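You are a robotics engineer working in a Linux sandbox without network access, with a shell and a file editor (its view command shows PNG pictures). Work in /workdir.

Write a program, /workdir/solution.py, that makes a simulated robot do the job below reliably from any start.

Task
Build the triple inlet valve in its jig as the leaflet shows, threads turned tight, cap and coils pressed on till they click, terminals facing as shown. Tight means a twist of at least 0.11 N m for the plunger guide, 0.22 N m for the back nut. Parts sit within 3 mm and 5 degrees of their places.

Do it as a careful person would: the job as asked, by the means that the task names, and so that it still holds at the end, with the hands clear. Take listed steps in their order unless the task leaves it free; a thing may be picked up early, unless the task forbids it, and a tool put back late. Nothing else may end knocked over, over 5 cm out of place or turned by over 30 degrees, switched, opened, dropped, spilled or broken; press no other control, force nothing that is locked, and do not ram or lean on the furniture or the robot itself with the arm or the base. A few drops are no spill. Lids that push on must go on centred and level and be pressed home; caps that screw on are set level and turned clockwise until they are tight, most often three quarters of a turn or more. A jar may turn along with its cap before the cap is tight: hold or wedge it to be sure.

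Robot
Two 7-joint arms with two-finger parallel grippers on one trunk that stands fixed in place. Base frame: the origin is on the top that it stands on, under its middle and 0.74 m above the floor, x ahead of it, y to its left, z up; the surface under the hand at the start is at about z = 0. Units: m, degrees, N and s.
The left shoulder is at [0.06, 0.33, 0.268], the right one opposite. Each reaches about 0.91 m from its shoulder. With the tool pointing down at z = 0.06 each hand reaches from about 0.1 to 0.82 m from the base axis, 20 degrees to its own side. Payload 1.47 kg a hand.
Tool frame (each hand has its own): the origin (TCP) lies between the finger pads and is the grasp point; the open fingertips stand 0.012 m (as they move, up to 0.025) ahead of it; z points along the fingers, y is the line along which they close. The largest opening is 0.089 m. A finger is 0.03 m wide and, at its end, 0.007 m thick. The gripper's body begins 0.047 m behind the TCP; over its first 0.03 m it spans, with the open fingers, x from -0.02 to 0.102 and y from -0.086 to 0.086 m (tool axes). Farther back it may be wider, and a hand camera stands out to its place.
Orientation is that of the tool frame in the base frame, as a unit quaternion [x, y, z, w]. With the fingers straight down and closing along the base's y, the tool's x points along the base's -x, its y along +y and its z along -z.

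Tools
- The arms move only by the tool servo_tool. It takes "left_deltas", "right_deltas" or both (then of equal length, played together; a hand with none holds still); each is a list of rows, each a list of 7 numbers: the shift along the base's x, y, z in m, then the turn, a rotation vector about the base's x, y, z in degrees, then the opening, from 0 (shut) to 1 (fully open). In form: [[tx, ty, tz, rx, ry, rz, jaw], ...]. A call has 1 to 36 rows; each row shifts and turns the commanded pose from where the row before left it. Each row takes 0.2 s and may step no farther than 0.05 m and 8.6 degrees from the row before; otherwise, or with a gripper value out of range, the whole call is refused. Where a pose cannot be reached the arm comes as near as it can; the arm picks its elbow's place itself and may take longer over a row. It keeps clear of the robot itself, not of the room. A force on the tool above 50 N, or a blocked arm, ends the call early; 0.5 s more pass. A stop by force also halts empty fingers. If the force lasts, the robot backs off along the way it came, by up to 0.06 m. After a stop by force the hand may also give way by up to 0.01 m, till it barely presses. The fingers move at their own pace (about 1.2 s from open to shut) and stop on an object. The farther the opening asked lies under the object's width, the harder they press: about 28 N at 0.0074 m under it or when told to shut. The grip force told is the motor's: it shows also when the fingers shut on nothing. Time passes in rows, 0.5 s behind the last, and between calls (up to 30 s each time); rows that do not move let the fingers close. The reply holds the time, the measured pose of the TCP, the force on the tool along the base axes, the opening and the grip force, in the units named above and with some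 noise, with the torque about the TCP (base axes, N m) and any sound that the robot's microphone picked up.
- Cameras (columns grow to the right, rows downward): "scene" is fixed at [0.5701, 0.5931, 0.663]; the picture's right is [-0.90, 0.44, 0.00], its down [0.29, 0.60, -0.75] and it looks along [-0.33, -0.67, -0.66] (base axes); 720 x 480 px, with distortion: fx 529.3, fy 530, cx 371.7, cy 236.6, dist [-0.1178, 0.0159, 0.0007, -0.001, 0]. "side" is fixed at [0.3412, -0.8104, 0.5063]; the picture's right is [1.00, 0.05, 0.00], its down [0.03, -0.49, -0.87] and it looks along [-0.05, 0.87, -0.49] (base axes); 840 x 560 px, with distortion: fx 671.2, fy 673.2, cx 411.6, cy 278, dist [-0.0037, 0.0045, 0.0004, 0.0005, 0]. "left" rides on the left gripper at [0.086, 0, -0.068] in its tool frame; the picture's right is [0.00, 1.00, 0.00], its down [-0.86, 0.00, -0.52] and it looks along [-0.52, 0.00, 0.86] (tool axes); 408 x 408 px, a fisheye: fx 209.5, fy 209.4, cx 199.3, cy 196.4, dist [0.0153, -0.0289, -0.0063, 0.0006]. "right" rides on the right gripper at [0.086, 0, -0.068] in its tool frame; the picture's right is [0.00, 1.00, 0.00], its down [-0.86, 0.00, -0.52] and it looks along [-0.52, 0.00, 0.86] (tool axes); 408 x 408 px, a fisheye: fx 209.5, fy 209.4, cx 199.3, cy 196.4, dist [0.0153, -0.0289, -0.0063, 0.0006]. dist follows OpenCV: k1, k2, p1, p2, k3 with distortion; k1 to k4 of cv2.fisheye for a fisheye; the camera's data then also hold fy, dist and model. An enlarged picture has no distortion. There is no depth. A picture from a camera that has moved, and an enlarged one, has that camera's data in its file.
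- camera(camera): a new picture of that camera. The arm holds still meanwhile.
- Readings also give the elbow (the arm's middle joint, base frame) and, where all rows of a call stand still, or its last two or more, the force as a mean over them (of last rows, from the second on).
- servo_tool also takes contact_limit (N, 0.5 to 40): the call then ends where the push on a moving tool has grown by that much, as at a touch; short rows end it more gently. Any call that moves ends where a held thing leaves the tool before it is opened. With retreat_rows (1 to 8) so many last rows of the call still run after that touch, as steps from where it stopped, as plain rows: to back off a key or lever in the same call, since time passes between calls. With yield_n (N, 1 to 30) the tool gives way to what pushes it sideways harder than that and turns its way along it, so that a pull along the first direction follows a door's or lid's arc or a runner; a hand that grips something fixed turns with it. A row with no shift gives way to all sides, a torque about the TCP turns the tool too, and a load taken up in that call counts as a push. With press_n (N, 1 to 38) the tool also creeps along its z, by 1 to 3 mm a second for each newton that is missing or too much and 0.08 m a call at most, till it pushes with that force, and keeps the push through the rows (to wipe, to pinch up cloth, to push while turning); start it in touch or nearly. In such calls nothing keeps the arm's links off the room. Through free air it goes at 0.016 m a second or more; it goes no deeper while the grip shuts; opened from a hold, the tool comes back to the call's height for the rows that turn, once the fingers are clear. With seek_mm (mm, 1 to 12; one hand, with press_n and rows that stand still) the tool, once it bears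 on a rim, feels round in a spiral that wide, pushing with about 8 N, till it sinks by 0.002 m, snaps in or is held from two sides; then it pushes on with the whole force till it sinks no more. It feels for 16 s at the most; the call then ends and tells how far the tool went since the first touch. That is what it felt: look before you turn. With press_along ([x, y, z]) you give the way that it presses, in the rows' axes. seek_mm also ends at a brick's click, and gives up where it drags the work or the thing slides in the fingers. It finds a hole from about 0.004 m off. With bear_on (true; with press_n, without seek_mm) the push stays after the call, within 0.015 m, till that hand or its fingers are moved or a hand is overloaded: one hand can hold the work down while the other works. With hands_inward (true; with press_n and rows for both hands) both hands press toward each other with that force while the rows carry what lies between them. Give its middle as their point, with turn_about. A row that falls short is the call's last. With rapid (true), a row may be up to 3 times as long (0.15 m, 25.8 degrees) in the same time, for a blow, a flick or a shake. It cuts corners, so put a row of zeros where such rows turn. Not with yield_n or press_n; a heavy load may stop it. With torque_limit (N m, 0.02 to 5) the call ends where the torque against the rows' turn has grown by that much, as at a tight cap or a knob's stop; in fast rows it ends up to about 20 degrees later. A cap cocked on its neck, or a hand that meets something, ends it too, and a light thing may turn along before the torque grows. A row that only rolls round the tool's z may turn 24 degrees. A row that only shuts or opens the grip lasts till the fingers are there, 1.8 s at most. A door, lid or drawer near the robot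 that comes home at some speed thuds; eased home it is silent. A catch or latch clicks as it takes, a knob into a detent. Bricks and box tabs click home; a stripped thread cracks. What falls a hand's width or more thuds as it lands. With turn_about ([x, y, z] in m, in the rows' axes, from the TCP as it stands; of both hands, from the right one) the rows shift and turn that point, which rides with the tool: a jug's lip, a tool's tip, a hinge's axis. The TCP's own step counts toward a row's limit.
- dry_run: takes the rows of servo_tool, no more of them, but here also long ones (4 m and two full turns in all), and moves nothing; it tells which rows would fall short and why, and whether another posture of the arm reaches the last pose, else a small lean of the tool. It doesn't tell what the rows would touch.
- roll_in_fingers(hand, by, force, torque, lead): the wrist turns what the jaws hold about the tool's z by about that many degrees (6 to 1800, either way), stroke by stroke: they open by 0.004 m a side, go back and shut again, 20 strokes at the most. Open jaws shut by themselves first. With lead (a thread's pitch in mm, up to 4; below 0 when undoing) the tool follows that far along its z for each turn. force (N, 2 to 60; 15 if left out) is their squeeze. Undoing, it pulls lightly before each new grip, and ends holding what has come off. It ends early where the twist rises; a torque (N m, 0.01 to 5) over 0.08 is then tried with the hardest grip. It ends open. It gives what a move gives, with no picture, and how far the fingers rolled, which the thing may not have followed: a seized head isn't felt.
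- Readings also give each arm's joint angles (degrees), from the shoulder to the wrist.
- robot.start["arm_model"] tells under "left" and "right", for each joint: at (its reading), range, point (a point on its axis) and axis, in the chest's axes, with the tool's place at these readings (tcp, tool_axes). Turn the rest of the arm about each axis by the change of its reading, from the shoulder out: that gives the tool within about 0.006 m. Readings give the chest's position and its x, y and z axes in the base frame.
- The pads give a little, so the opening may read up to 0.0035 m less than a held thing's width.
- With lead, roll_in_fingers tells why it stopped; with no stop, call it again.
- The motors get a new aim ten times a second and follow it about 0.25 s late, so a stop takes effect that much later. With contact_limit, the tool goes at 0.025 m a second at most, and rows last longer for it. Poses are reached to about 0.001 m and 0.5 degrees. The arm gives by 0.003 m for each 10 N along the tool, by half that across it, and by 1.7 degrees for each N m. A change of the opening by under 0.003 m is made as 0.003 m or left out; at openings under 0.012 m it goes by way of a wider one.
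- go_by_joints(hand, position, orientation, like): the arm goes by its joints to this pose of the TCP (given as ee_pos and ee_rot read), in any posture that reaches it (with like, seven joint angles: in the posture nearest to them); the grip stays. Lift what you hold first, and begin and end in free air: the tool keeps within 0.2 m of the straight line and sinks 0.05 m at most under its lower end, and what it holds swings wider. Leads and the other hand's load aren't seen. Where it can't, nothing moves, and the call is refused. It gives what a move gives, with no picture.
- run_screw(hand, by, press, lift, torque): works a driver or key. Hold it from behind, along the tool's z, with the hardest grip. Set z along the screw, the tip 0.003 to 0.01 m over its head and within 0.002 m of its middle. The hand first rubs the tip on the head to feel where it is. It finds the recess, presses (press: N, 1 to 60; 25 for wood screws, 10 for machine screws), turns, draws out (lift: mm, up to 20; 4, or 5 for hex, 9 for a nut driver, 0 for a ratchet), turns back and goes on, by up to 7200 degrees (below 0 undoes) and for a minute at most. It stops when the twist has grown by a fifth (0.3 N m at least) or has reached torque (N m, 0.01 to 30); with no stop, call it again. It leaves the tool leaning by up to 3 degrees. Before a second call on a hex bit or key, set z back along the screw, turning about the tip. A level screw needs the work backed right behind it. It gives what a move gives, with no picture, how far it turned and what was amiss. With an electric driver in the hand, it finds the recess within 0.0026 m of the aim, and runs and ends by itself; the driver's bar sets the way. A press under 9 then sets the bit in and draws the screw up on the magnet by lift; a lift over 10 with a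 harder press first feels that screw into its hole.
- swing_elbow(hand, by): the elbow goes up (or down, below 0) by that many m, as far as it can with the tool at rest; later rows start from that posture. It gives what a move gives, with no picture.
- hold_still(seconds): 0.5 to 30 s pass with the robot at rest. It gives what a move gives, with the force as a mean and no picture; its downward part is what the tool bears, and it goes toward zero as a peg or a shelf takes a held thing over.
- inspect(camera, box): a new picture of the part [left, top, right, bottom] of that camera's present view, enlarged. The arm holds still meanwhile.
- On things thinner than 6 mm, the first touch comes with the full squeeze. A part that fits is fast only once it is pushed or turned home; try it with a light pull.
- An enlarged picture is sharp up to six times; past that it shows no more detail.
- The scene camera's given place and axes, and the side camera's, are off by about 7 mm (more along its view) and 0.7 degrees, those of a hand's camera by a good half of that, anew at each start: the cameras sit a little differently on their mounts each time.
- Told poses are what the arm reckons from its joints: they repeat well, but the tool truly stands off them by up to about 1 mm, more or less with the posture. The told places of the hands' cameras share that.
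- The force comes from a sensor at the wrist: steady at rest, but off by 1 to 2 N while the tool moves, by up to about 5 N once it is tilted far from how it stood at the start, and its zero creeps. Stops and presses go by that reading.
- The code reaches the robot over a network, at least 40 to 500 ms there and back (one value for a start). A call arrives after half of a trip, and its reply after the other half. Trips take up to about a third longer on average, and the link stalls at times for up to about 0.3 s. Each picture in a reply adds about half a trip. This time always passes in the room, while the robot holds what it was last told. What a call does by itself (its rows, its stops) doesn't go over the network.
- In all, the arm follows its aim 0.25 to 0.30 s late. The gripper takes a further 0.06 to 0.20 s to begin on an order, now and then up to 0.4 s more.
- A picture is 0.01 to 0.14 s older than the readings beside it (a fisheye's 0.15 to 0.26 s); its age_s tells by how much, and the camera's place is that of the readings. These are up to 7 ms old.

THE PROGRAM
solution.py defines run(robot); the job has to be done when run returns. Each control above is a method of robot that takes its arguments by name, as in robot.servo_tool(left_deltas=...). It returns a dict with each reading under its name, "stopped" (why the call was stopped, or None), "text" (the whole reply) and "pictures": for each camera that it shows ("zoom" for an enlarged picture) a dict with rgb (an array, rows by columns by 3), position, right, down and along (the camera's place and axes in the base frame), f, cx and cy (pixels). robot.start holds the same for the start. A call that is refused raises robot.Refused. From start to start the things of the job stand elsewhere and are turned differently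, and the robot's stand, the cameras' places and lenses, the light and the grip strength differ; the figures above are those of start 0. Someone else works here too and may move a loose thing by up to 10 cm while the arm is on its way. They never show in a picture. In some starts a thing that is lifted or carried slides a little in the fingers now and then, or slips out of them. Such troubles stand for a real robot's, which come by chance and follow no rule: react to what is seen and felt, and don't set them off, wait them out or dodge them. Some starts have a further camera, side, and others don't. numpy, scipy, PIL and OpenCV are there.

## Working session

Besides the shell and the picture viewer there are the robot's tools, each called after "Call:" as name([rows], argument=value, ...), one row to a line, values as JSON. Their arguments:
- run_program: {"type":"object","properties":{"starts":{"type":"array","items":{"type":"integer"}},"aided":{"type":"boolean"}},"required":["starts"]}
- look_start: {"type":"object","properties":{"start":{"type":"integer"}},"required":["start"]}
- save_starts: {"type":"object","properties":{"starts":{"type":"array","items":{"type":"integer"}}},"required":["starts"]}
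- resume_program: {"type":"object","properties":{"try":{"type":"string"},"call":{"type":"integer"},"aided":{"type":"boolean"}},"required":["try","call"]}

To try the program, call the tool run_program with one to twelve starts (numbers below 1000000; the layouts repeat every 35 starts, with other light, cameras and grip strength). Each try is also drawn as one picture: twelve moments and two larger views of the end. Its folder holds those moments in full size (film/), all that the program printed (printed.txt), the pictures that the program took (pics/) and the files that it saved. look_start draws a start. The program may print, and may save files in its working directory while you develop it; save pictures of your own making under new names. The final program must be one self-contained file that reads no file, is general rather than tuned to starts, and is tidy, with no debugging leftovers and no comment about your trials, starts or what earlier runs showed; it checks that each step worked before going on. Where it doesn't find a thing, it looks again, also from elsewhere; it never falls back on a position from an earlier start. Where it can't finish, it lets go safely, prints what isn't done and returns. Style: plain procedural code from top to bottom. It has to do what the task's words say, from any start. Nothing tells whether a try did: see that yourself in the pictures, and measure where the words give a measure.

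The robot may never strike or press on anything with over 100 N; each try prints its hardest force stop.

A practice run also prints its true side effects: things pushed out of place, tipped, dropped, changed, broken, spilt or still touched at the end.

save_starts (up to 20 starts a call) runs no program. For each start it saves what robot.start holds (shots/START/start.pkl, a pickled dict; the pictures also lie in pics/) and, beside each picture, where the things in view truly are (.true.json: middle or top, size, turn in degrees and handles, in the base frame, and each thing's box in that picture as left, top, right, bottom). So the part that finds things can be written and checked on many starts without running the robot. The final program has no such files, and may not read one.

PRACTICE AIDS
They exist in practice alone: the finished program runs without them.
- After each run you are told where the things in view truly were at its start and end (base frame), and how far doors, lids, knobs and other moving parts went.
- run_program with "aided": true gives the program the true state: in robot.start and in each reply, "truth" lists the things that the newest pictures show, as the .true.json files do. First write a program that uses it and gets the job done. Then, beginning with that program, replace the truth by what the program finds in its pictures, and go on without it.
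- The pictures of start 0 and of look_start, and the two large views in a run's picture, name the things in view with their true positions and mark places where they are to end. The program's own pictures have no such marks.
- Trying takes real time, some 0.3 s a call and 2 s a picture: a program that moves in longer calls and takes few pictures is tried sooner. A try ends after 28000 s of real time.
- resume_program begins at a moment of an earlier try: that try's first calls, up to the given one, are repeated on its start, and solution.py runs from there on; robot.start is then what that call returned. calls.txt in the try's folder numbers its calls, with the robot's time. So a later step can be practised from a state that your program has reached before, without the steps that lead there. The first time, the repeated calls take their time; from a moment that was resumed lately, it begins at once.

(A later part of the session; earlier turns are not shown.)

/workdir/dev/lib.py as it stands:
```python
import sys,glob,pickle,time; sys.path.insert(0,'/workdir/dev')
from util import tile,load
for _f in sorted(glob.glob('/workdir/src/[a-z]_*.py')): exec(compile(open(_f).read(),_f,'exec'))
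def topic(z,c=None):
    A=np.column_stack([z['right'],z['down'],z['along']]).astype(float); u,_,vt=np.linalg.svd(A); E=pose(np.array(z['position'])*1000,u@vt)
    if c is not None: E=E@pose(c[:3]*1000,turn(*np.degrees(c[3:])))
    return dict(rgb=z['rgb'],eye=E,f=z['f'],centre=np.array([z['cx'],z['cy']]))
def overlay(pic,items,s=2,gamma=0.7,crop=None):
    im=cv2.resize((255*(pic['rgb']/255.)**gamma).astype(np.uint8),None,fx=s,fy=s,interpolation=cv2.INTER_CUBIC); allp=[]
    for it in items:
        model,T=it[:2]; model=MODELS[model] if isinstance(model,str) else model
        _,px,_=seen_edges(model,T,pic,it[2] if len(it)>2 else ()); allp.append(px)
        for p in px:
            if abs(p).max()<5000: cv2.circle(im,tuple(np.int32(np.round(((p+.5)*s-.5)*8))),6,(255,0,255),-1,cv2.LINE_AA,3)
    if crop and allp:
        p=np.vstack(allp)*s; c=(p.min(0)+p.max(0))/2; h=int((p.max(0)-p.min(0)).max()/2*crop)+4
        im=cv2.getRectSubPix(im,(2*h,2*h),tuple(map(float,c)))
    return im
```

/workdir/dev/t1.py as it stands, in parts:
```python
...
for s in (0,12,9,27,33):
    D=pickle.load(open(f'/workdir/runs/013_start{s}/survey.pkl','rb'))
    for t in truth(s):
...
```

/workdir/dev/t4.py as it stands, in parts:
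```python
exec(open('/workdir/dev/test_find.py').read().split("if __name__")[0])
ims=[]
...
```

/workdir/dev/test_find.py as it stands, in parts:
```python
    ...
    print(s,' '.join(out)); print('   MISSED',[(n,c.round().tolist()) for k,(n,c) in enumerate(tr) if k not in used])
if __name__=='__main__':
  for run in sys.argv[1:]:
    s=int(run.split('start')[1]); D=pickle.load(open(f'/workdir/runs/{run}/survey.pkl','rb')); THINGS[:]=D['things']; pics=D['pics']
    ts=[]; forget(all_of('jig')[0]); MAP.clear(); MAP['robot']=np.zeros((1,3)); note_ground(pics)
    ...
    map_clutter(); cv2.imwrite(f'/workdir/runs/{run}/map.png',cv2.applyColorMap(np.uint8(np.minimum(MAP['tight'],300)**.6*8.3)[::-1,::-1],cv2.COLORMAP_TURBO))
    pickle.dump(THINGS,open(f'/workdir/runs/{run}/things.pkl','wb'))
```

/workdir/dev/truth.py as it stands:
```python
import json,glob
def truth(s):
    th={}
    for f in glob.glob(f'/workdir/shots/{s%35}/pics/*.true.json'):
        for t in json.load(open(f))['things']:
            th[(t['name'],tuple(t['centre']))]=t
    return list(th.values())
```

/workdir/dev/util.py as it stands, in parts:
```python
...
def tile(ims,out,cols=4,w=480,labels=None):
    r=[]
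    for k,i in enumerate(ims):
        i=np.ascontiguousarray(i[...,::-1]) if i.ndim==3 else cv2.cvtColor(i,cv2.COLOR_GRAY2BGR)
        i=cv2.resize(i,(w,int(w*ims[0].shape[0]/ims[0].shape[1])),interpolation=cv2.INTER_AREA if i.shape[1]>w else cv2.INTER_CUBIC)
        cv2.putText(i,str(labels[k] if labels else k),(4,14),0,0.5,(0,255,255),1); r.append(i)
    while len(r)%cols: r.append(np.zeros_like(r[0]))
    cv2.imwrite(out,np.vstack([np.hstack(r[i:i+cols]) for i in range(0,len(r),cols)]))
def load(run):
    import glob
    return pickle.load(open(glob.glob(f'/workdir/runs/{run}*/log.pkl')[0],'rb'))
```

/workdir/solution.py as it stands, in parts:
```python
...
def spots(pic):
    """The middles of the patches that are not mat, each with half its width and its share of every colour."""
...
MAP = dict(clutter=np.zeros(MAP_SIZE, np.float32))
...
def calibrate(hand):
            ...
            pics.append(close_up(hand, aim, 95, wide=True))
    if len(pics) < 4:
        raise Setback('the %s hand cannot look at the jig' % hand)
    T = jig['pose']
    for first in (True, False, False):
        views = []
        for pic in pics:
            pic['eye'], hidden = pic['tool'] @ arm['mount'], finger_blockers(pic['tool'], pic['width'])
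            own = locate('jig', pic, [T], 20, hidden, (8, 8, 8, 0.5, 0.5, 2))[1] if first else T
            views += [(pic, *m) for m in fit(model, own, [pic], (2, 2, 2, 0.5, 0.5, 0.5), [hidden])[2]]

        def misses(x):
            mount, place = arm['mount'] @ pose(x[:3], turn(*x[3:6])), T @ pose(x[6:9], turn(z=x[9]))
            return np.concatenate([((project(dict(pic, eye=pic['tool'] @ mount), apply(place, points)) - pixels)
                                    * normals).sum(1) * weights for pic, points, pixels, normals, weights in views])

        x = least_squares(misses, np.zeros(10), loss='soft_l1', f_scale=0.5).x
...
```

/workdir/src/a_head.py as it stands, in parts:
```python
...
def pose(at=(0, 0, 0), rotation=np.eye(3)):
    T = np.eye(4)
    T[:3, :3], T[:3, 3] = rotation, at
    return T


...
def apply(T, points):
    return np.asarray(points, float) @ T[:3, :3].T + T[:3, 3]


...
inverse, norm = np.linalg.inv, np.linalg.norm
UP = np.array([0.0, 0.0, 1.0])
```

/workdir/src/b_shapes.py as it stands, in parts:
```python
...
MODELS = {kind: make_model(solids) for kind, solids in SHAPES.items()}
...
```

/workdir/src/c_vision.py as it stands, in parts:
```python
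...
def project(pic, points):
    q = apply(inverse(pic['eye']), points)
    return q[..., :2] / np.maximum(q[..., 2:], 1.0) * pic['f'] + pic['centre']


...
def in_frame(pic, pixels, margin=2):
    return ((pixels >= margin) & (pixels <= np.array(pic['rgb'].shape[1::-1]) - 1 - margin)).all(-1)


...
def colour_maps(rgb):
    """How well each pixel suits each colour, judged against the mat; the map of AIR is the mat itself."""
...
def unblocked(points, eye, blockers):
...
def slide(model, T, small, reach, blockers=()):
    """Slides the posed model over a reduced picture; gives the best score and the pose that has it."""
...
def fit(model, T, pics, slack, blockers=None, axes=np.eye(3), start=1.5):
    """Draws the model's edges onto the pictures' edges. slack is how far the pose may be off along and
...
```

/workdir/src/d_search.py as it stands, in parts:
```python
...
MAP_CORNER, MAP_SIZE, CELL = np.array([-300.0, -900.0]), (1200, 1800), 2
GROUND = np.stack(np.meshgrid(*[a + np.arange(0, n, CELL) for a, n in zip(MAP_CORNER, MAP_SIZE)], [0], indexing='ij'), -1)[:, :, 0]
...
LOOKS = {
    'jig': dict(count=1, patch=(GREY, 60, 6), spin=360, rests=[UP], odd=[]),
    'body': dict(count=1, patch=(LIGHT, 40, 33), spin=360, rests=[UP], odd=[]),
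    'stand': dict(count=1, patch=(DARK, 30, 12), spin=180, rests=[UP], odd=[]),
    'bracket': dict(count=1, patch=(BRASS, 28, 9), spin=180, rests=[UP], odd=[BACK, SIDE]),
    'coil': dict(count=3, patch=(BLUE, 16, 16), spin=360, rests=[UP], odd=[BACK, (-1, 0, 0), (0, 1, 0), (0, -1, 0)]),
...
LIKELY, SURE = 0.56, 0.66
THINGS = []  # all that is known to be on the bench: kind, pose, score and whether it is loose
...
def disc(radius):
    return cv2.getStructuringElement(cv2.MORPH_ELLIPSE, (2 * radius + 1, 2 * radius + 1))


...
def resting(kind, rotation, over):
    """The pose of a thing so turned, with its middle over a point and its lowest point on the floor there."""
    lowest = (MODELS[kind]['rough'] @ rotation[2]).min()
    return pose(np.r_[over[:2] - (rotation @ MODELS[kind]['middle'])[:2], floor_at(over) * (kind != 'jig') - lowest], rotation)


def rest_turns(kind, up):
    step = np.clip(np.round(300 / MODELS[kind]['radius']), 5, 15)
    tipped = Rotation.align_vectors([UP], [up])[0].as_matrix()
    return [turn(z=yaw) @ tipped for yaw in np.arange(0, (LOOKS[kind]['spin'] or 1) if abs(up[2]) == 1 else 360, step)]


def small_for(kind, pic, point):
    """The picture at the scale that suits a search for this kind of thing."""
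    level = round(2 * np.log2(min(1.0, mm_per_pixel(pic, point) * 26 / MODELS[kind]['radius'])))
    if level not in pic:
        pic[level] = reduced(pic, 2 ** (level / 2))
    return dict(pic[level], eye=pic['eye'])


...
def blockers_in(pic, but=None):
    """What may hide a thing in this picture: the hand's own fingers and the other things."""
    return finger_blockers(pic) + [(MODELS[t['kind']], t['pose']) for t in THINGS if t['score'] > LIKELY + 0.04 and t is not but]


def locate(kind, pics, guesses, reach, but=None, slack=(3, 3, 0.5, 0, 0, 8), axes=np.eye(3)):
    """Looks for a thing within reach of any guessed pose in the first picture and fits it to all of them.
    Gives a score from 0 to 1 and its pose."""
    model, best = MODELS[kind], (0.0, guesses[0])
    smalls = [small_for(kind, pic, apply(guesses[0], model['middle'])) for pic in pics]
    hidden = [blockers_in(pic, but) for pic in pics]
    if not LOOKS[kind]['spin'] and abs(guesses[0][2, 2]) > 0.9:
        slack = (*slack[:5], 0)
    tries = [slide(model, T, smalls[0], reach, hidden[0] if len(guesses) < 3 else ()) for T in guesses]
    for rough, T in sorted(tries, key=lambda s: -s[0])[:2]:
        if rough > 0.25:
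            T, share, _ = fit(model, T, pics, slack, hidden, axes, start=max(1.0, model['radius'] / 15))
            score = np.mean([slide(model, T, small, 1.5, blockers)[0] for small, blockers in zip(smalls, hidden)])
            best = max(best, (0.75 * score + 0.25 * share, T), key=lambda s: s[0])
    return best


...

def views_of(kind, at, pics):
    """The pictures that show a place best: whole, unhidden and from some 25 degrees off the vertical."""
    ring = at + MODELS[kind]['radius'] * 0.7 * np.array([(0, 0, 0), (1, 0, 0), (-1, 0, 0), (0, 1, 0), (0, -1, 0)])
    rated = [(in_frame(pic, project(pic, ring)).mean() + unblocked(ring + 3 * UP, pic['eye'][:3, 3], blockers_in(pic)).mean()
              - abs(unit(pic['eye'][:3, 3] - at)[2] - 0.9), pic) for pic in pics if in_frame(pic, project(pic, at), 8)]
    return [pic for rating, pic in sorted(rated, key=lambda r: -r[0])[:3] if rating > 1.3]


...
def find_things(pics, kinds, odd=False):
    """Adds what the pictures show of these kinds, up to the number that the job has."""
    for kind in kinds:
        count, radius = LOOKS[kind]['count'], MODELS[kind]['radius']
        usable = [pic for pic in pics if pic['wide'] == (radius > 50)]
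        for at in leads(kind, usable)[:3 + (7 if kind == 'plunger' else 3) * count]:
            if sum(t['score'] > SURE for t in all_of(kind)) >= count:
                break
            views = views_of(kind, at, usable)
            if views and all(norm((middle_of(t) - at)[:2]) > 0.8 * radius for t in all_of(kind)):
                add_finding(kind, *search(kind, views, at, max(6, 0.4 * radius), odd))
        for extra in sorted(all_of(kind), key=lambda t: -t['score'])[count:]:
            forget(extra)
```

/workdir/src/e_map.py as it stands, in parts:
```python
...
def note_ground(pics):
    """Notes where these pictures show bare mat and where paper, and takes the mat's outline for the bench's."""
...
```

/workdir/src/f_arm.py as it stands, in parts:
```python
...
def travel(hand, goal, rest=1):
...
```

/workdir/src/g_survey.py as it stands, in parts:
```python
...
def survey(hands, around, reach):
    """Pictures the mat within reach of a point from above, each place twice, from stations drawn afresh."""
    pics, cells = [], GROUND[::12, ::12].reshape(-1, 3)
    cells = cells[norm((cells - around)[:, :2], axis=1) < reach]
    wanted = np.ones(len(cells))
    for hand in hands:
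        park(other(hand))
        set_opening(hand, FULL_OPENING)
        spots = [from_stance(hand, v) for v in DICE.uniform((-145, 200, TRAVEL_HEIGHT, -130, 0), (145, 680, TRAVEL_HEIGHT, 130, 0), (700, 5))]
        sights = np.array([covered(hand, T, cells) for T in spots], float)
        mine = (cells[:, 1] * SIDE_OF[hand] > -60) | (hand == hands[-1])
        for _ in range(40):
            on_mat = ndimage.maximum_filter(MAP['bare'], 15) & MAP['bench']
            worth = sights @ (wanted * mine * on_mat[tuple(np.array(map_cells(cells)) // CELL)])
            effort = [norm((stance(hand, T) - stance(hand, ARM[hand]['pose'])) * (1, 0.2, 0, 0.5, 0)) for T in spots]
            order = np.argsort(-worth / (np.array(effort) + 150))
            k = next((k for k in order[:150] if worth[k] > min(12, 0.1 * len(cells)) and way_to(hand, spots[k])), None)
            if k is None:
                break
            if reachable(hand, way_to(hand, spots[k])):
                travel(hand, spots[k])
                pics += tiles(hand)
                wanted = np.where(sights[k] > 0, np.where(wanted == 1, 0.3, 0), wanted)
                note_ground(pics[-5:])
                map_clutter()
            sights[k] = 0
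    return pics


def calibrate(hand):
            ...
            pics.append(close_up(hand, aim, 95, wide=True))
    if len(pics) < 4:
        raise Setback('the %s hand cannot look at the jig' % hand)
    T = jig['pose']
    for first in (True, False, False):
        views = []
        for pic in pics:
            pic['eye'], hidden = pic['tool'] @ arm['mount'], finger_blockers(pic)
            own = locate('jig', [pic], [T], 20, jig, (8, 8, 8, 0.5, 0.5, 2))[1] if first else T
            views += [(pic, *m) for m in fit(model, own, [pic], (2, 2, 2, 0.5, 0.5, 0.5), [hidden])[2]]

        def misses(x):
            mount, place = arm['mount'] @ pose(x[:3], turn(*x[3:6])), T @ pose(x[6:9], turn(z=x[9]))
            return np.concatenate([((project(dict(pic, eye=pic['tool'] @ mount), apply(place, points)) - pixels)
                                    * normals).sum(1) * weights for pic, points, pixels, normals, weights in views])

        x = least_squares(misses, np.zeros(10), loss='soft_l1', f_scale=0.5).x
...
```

View /workdir/dev/a.png

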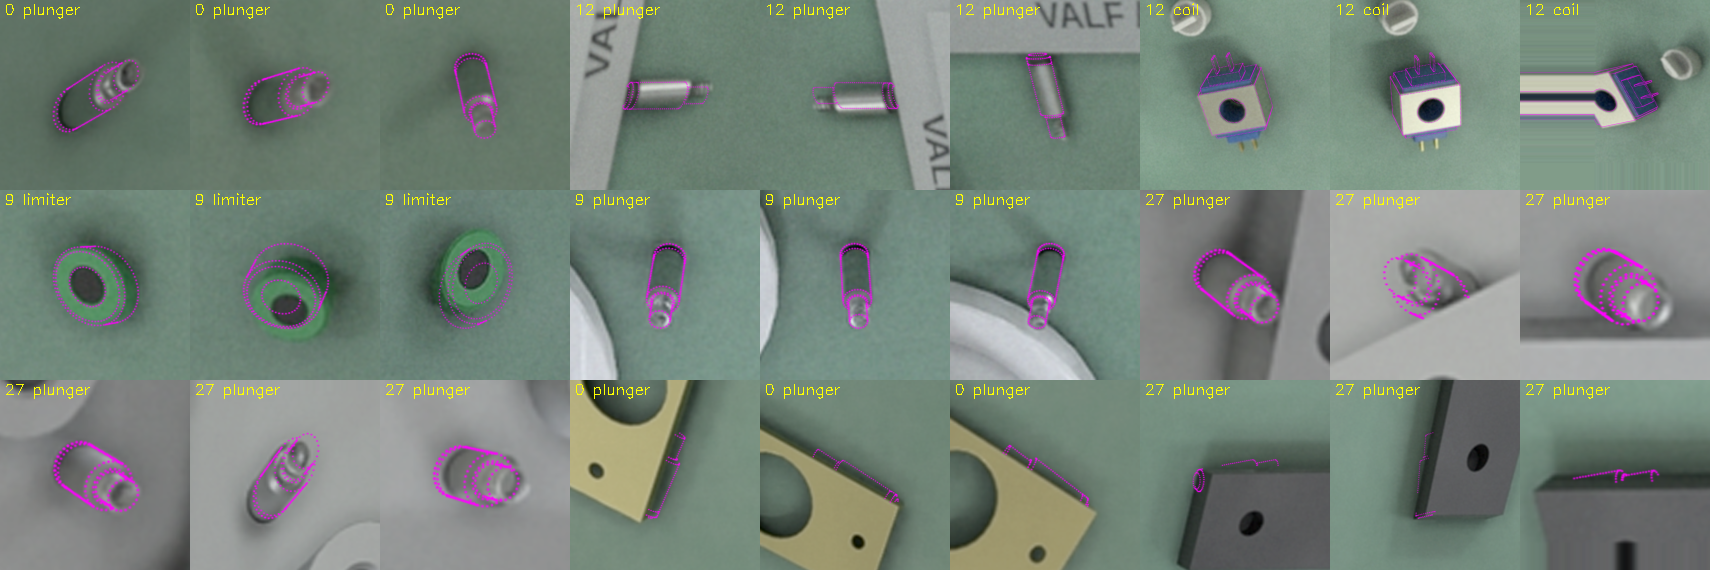

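```bash
cd /workdir; python3 - <<'E'
p='/workdir/src/d_search.py'; s=open(p).read()
a=s.index("def locate"); b=s.index("def views_of")
s=s[:a]+'''def locate(kind, pic, guesses, reach, but=None, slack=(3, 3, 0.5, 0, 0, 8), axes=np.eye(3)):
    """Looks for a thing within reach of any of the guessed poses; gives a score from 0 to 1 and its pose."""
    model, best, hidden = MODELS[kind], (0.0, guesses[0]), blockers_in(pic, but)
    small = small_for(kind, pic, apply(guesses[0], model['middle']))
    if not LOOKS[kind]['spin'] and abs(guesses[0][2, 2]) > 0.9:
        slack = (*slack[:5], 0)
    tries = [slide(model, T, small, reach, hidden if len(guesses) < 3 else ()) for T in guesses]
    for rough, T in sorted(tries, key=lambda s: -s[0])[:2]:
        if rough > 0.25:
            T, share, _ = fit(model, T, [pic], slack, [hidden], axes, start=max(1.0, model['radius'] / 15))
            best = max(best, (0.75 * slide(model, T, small, 0, hidden)[0] + 0.25 * share, T), key=lambda s: s[0])
    return best


def search(kind, pics, near, reach, odd=False, but=None):
    """The best of all the ways in which a thing of this kind may lie near a point: found in the first picture
    and borne out by the others. A mostly hidden finding counts for less."""
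    found, points = [], MODELS[kind]['rough'][::8]
    for ups, doubt in ((LOOKS[kind]['rests'], 0.0), (LOOKS[kind]['odd'] if odd else [], 0.02)):
        for up in ups:
            finds = [locate(kind, pics[0], [resting(kind, R, near) for R in rest_turns(kind, up)], reach, but)]
            finds += [locate(kind, pic, [finds[0][1]], 4, but) for pic in pics[1:] if finds[0][0] > 0.45]
            T = pose(np.mean([T[:3, 3] for _, T in finds], 0), finds[0][1][:3, :3])
            seen = np.mean([unblocked(apply(T, points), pic['eye'][:3, 3], blockers_in(pic, but)).mean() for pic in pics])
            found.append((np.mean([score for score, _ in finds]) * min(1, 0.55 + 0.75 * seen) - doubt, T))
    return max(found, key=lambda s: s[0])


def from_above(pic, colour, level, explained=np.zeros((0, 3))):
    """A picture's map of one colour laid onto the ground's grid as if it lay at this level, and what it covers."""
    if 'colours' not in pic:
        pic['colours'] = np.uint8(255 * colour_maps(pic['rgb']))
    pixels, covers = project(pic, explained), np.full_like(pic['colours'][colour], 255)
    covers[tuple(pixels[in_frame(pic, pixels)].astype(int).T[::-1])] = 0
    covers = cv2.erode(covers, disc(5))
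    lens = np.array([[pic['f'], 0, pic['centre'][0]], [0, pic['f'], pic['centre'][1]], [0, 0, 1]])
    grid = np.array([[0, CELL, MAP_CORNER[0]], [CELL, 0, MAP_CORNER[1]], [0, 0, level], [0, 0, 1]])
    laid = cv2.warpPerspective(np.dstack([pic['colours'][colour] & covers, covers]), lens @ inverse(pic['eye'])[:3] @ grid,
                               GROUND.shape[1::-1], flags=cv2.INTER_LINEAR | cv2.WARP_INVERSE_MAP)
    return np.moveaxis(laid, -1, 0) / np.float32(255)


def leads(kind, pics):
    """Unexplained places where the pictures agree on a patch of this kind's colour and size, the likeliest first."""
    colour, radius, level = LOOKS[kind]['patch']
    explained = np.vstack([apply(t['pose'], MODELS['jig']['points'] if (kind, t['kind']) == ('plunger', 'jig')
                                 else MODELS[t['kind']]['skin'][::3]) for t in THINGS if t['score'] > LIKELY + 0.04])
    total, views = sum(from_above(pic, colour, level, explained) for pic in pics)

    def around(spread):
        return cv2.GaussianBlur(total, (0, 0), spread / CELL) / (cv2.GaussianBlur(views, (0, 0), spread / CELL) + 0.5)

    contrast = (around(0.6 * radius) - around(2 * radius + 8)) * MAP['bench']
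    peaks = (contrast == ndimage.maximum_filter(contrast, radius + 5)) & (contrast > 0.03)
    return GROUND[peaks][np.argsort(-contrast[peaks])] + level * UP


'''+s[b:]
s=s.replace("max(6, 0.4 * radius), odd","min(0.8 * radius, 30), odd")
open(p,'w').write(s)
p='/workdir/src/g_survey.py'; s=open(p).read()
s=s.replace("locate('jig', [pic],","locate('jig', pic,").replace("travel(hand, spots[k])","travel(hand, spots[k], rest=2)")
open(p,'w').write(s)
E
(python3 dev/test_find.py 013_start0 013_start12 013_start9 > /tmp/f1.txt 2>&1 &  python3 dev/test_find.py 013_start27 013_start33 > /tmp/f2.txt 2>&1; wait); cat /tmp/f1.txt /tmp/f2.txt
```

```text
100 ['jig 1', 'body 3', 'stan 1', 'brac 3', 'coil 4', 'cap 3', 'limi 4', 'nut 3', 'guid 6', 'filt 5', 'diap 7', 'plun 12']
0 ?jig 0.83@376,-50 body 0.70/1 ?stan 0.79@278,169 brac 0.83/0 coil 0.69/2 coil 0.71/0 coil 0.71/1 ?cap 0.81@125,-251 limi 0.72/1 guid 0.68/2(up0.0) guid 0.68/1(up0.0) guid 0.70/1(up0.0) filt 0.79/0 diap 0.78/1 diap 0.80/1 diap 0.78/0 plun 0.63/0 plun 0.58/1 plun 0.66/1
   MISSED []
100 ['jig 1', 'body 6', 'stan 2', 'brac 7', 'coil 5', 'cap 4', 'limi 6', 'nut 5', 'guid 12', 'filt 1', 'diap 2', 'plun 11']
12 ?jig 0.80@377,-149 body 0.66/1 ?stan 0.76@280,71 brac 0.61/2 coil 0.67/1 coil 0.65/0 coil 0.69/1 ?cap 0.75@479,-500 limi 0.73/0 guid 0.64/1(up0.0) guid 0.65/1(up0.0) guid 0.65/1(up0.0) filt 0.71/1 diap 0.77/1 diap 0.78/1 diap 0.75/0 ?plun 0.62@134,158 plun 0.61/1 plun 0.59/1(up0.0)
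   MISSED [('nut', [478.0, -251.0, 5.0])]
100 ['jig 1', 'body 2', 'stan 1', 'brac 1', 'coil 3', 'cap 1', 'limi 1', 'nut 1', 'guid 10', 'filt 1', 'diap 2', 'plun 12']
9 ?jig 0.80@376,99 body 0.70/2 ?stan 0.82@279,318 brac 0.77/2 coil 0.73/2 coil 0.70/1 coil 0.72/1 ?cap 0.80@435,-146 limi 0.72/1 guid 0.72/2(up0.0) guid 0.64/2(up0.0) guid 0.74/2(up0.0) filt 0.78/2 diap 0.78/2 diap 0.79/2 diap 0.84/2 plun 0.68/1 plun 0.68/2 ?plun 0.58@303,362(up0.0)
   MISSED [('plunger', [66.0, 244.0, 15.0])]
100 ['jig 1', 'body 2', 'stan 1', 'brac 3', 'coil 4', 'cap 3', 'limi 4', 'nut 4', 'guid 5', 'filt 2', 'diap 7', 'plun 13']
27 ?jig 0.81@329,150 body 0.69/1 ?stan 0.82@232,370 brac 0.84/1 coil 0.69/1 coil 0.72/1 coil 0.71/2 ?cap 0.81@114,-141 limi 0.73/1 ?nut 0.75@272,-95 guid 0.69/2(up0.0) guid 0.71/1(up0.0) guid 0.70/2(up0.0) filt 0.81/2 diap 0.78/1 diap 0.83/2 diap 0.77/2 plun 0.63/2 plun 0.66/1 plun 0.65/2
   MISSED []
100 ['jig 1', 'body 4', 'stan 1', 'brac 1', 'coil 3', 'cap 5', 'limi 3', 'nut 4', 'guid 5', 'filt 5', 'diap 5', 'plun 14']
33 ?jig 0.81@327,301 body 0.61/2 ?stan 0.81@229,522 brac 0.82/1 coil 0.68/1 coil 0.73/2 coil 0.72/2 ?cap 0.79@199,176 limi 0.73/1 ?nut 0.78@132,-3 guid 0.71/3(up0.0) guid 0.70/3(up0.0) guid 0.68/2(up0.0) filt 0.78/1 diap 0.76/1 diap 0.79/2 diap 0.77/1 plun 0.66/3 plun 0.64/3 plun 0.70/2
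   MISSED []
```

```bash
cd /workdir; sed -i "s/\[:3 + (7 if kind == 'plunger' else 3) \* count\]/[:7 + 7 * count]/" src/d_search.py; cat > dev/t5.py <<'E'
exec(open('/workdir/dev/test_find.py').read().split("if __name__")[0])
ims=[];lab=[]
for s,kind,c in ((0,'nut',(248,-314)),(12,'nut',(478,-251)),(9,'nut',(105,-137)),(9,'plunger',(66,244)),(9,'plunger',(303,362)),(12,'bracket',(446,-344))):
    run=f'013_start{s}'; D=pickle.load(open(f'/workdir/runs/{run}/survey.pkl','rb')); pics=[p for p in D['pics'] if not p['wide']]
    ks=list(LOOKS); THINGS[:]=[t for t in pickle.load(open(f'/workdir/runs/{run}/things.pkl','rb')) if t['kind'] not in ks[ks.index(kind):]]
    MAP.clear(); MAP['robot']=np.zeros((1,3)); note_ground(pics)
    L=leads(kind,pics); d=norm(L[:,:2]-c,axis=1); k=d.argmin(); at=L[k]; v=views_of(kind,at,pics)
    sc,T=search(kind,v,at,min(30,.8*MODELS[kind]['radius']))
    print(s,kind,'lead',k,round(d[k]),len(v),round(sc,2),T[:3,3].round(),[round(float(locate(kind,p,[T],4)[0]),2) for p in v],L[:6,:2].tolist())
    for p in (v+v+v)[:3]: ims.append(overlay(p,[(kind,T,blockers_in(p))],4,crop=2.2)); lab.append(f'{s} {kind}')
tile(ims,'dev/a.png',9,190,lab)
E
python3 dev/t5.py
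```

```text
0 nut lead 6 2 3 0.81 [ 249. -314.    0.] [0.77, 0.82, 0.85] [[698.0, -296.0], [-68.0, 364.0], [-72.0, -364.0], [640.0, -530.0], [544.0, 408.0], [696.0, -476.0]]
12 nut lead 5 4 3 0.79 [ 478. -251.    0.] [0.81, 0.7, 0.86] [[-70.0, -358.0], [700.0, -298.0], [-70.0, 362.0], [700.0, -480.0], [650.0, -636.0], [482.0, -250.0]]
9 nut lead 8 3 3 0.76 [ 105. -137.    1.] [0.74, 0.79, 0.75] [[648.0, -380.0], [-68.0, -386.0], [-72.0, 390.0], [186.0, 248.0], [706.0, -300.0], [128.0, 110.0]]
9 plunger lead 35 2 3 0.7 [ 65. 243.   0.] [0.67, 0.71, 0.72] [[256.0, 102.0], [418.0, 44.0], [454.0, -144.0], [344.0, 262.0], [268.0, -264.0], [190.0, 16.0]]
9 plunger lead 10 6 3 0.58 [303. 377.   4.] [0.61, 0.55, 0.57] [[256.0, 102.0], [418.0, 44.0], [454.0, -144.0], [344.0, 262.0], [268.0, -264.0], [190.0, 16.0]]
12 bracket lead 1 18 3 0.61 [ 447. -343.    0.] [0.82, 0.45, 0.56] [[546.0, 452.0], [432.0, -356.0], [576.0, -370.0], [670.0, -138.0], [654.0, -192.0], [602.0, -226.0]]
```

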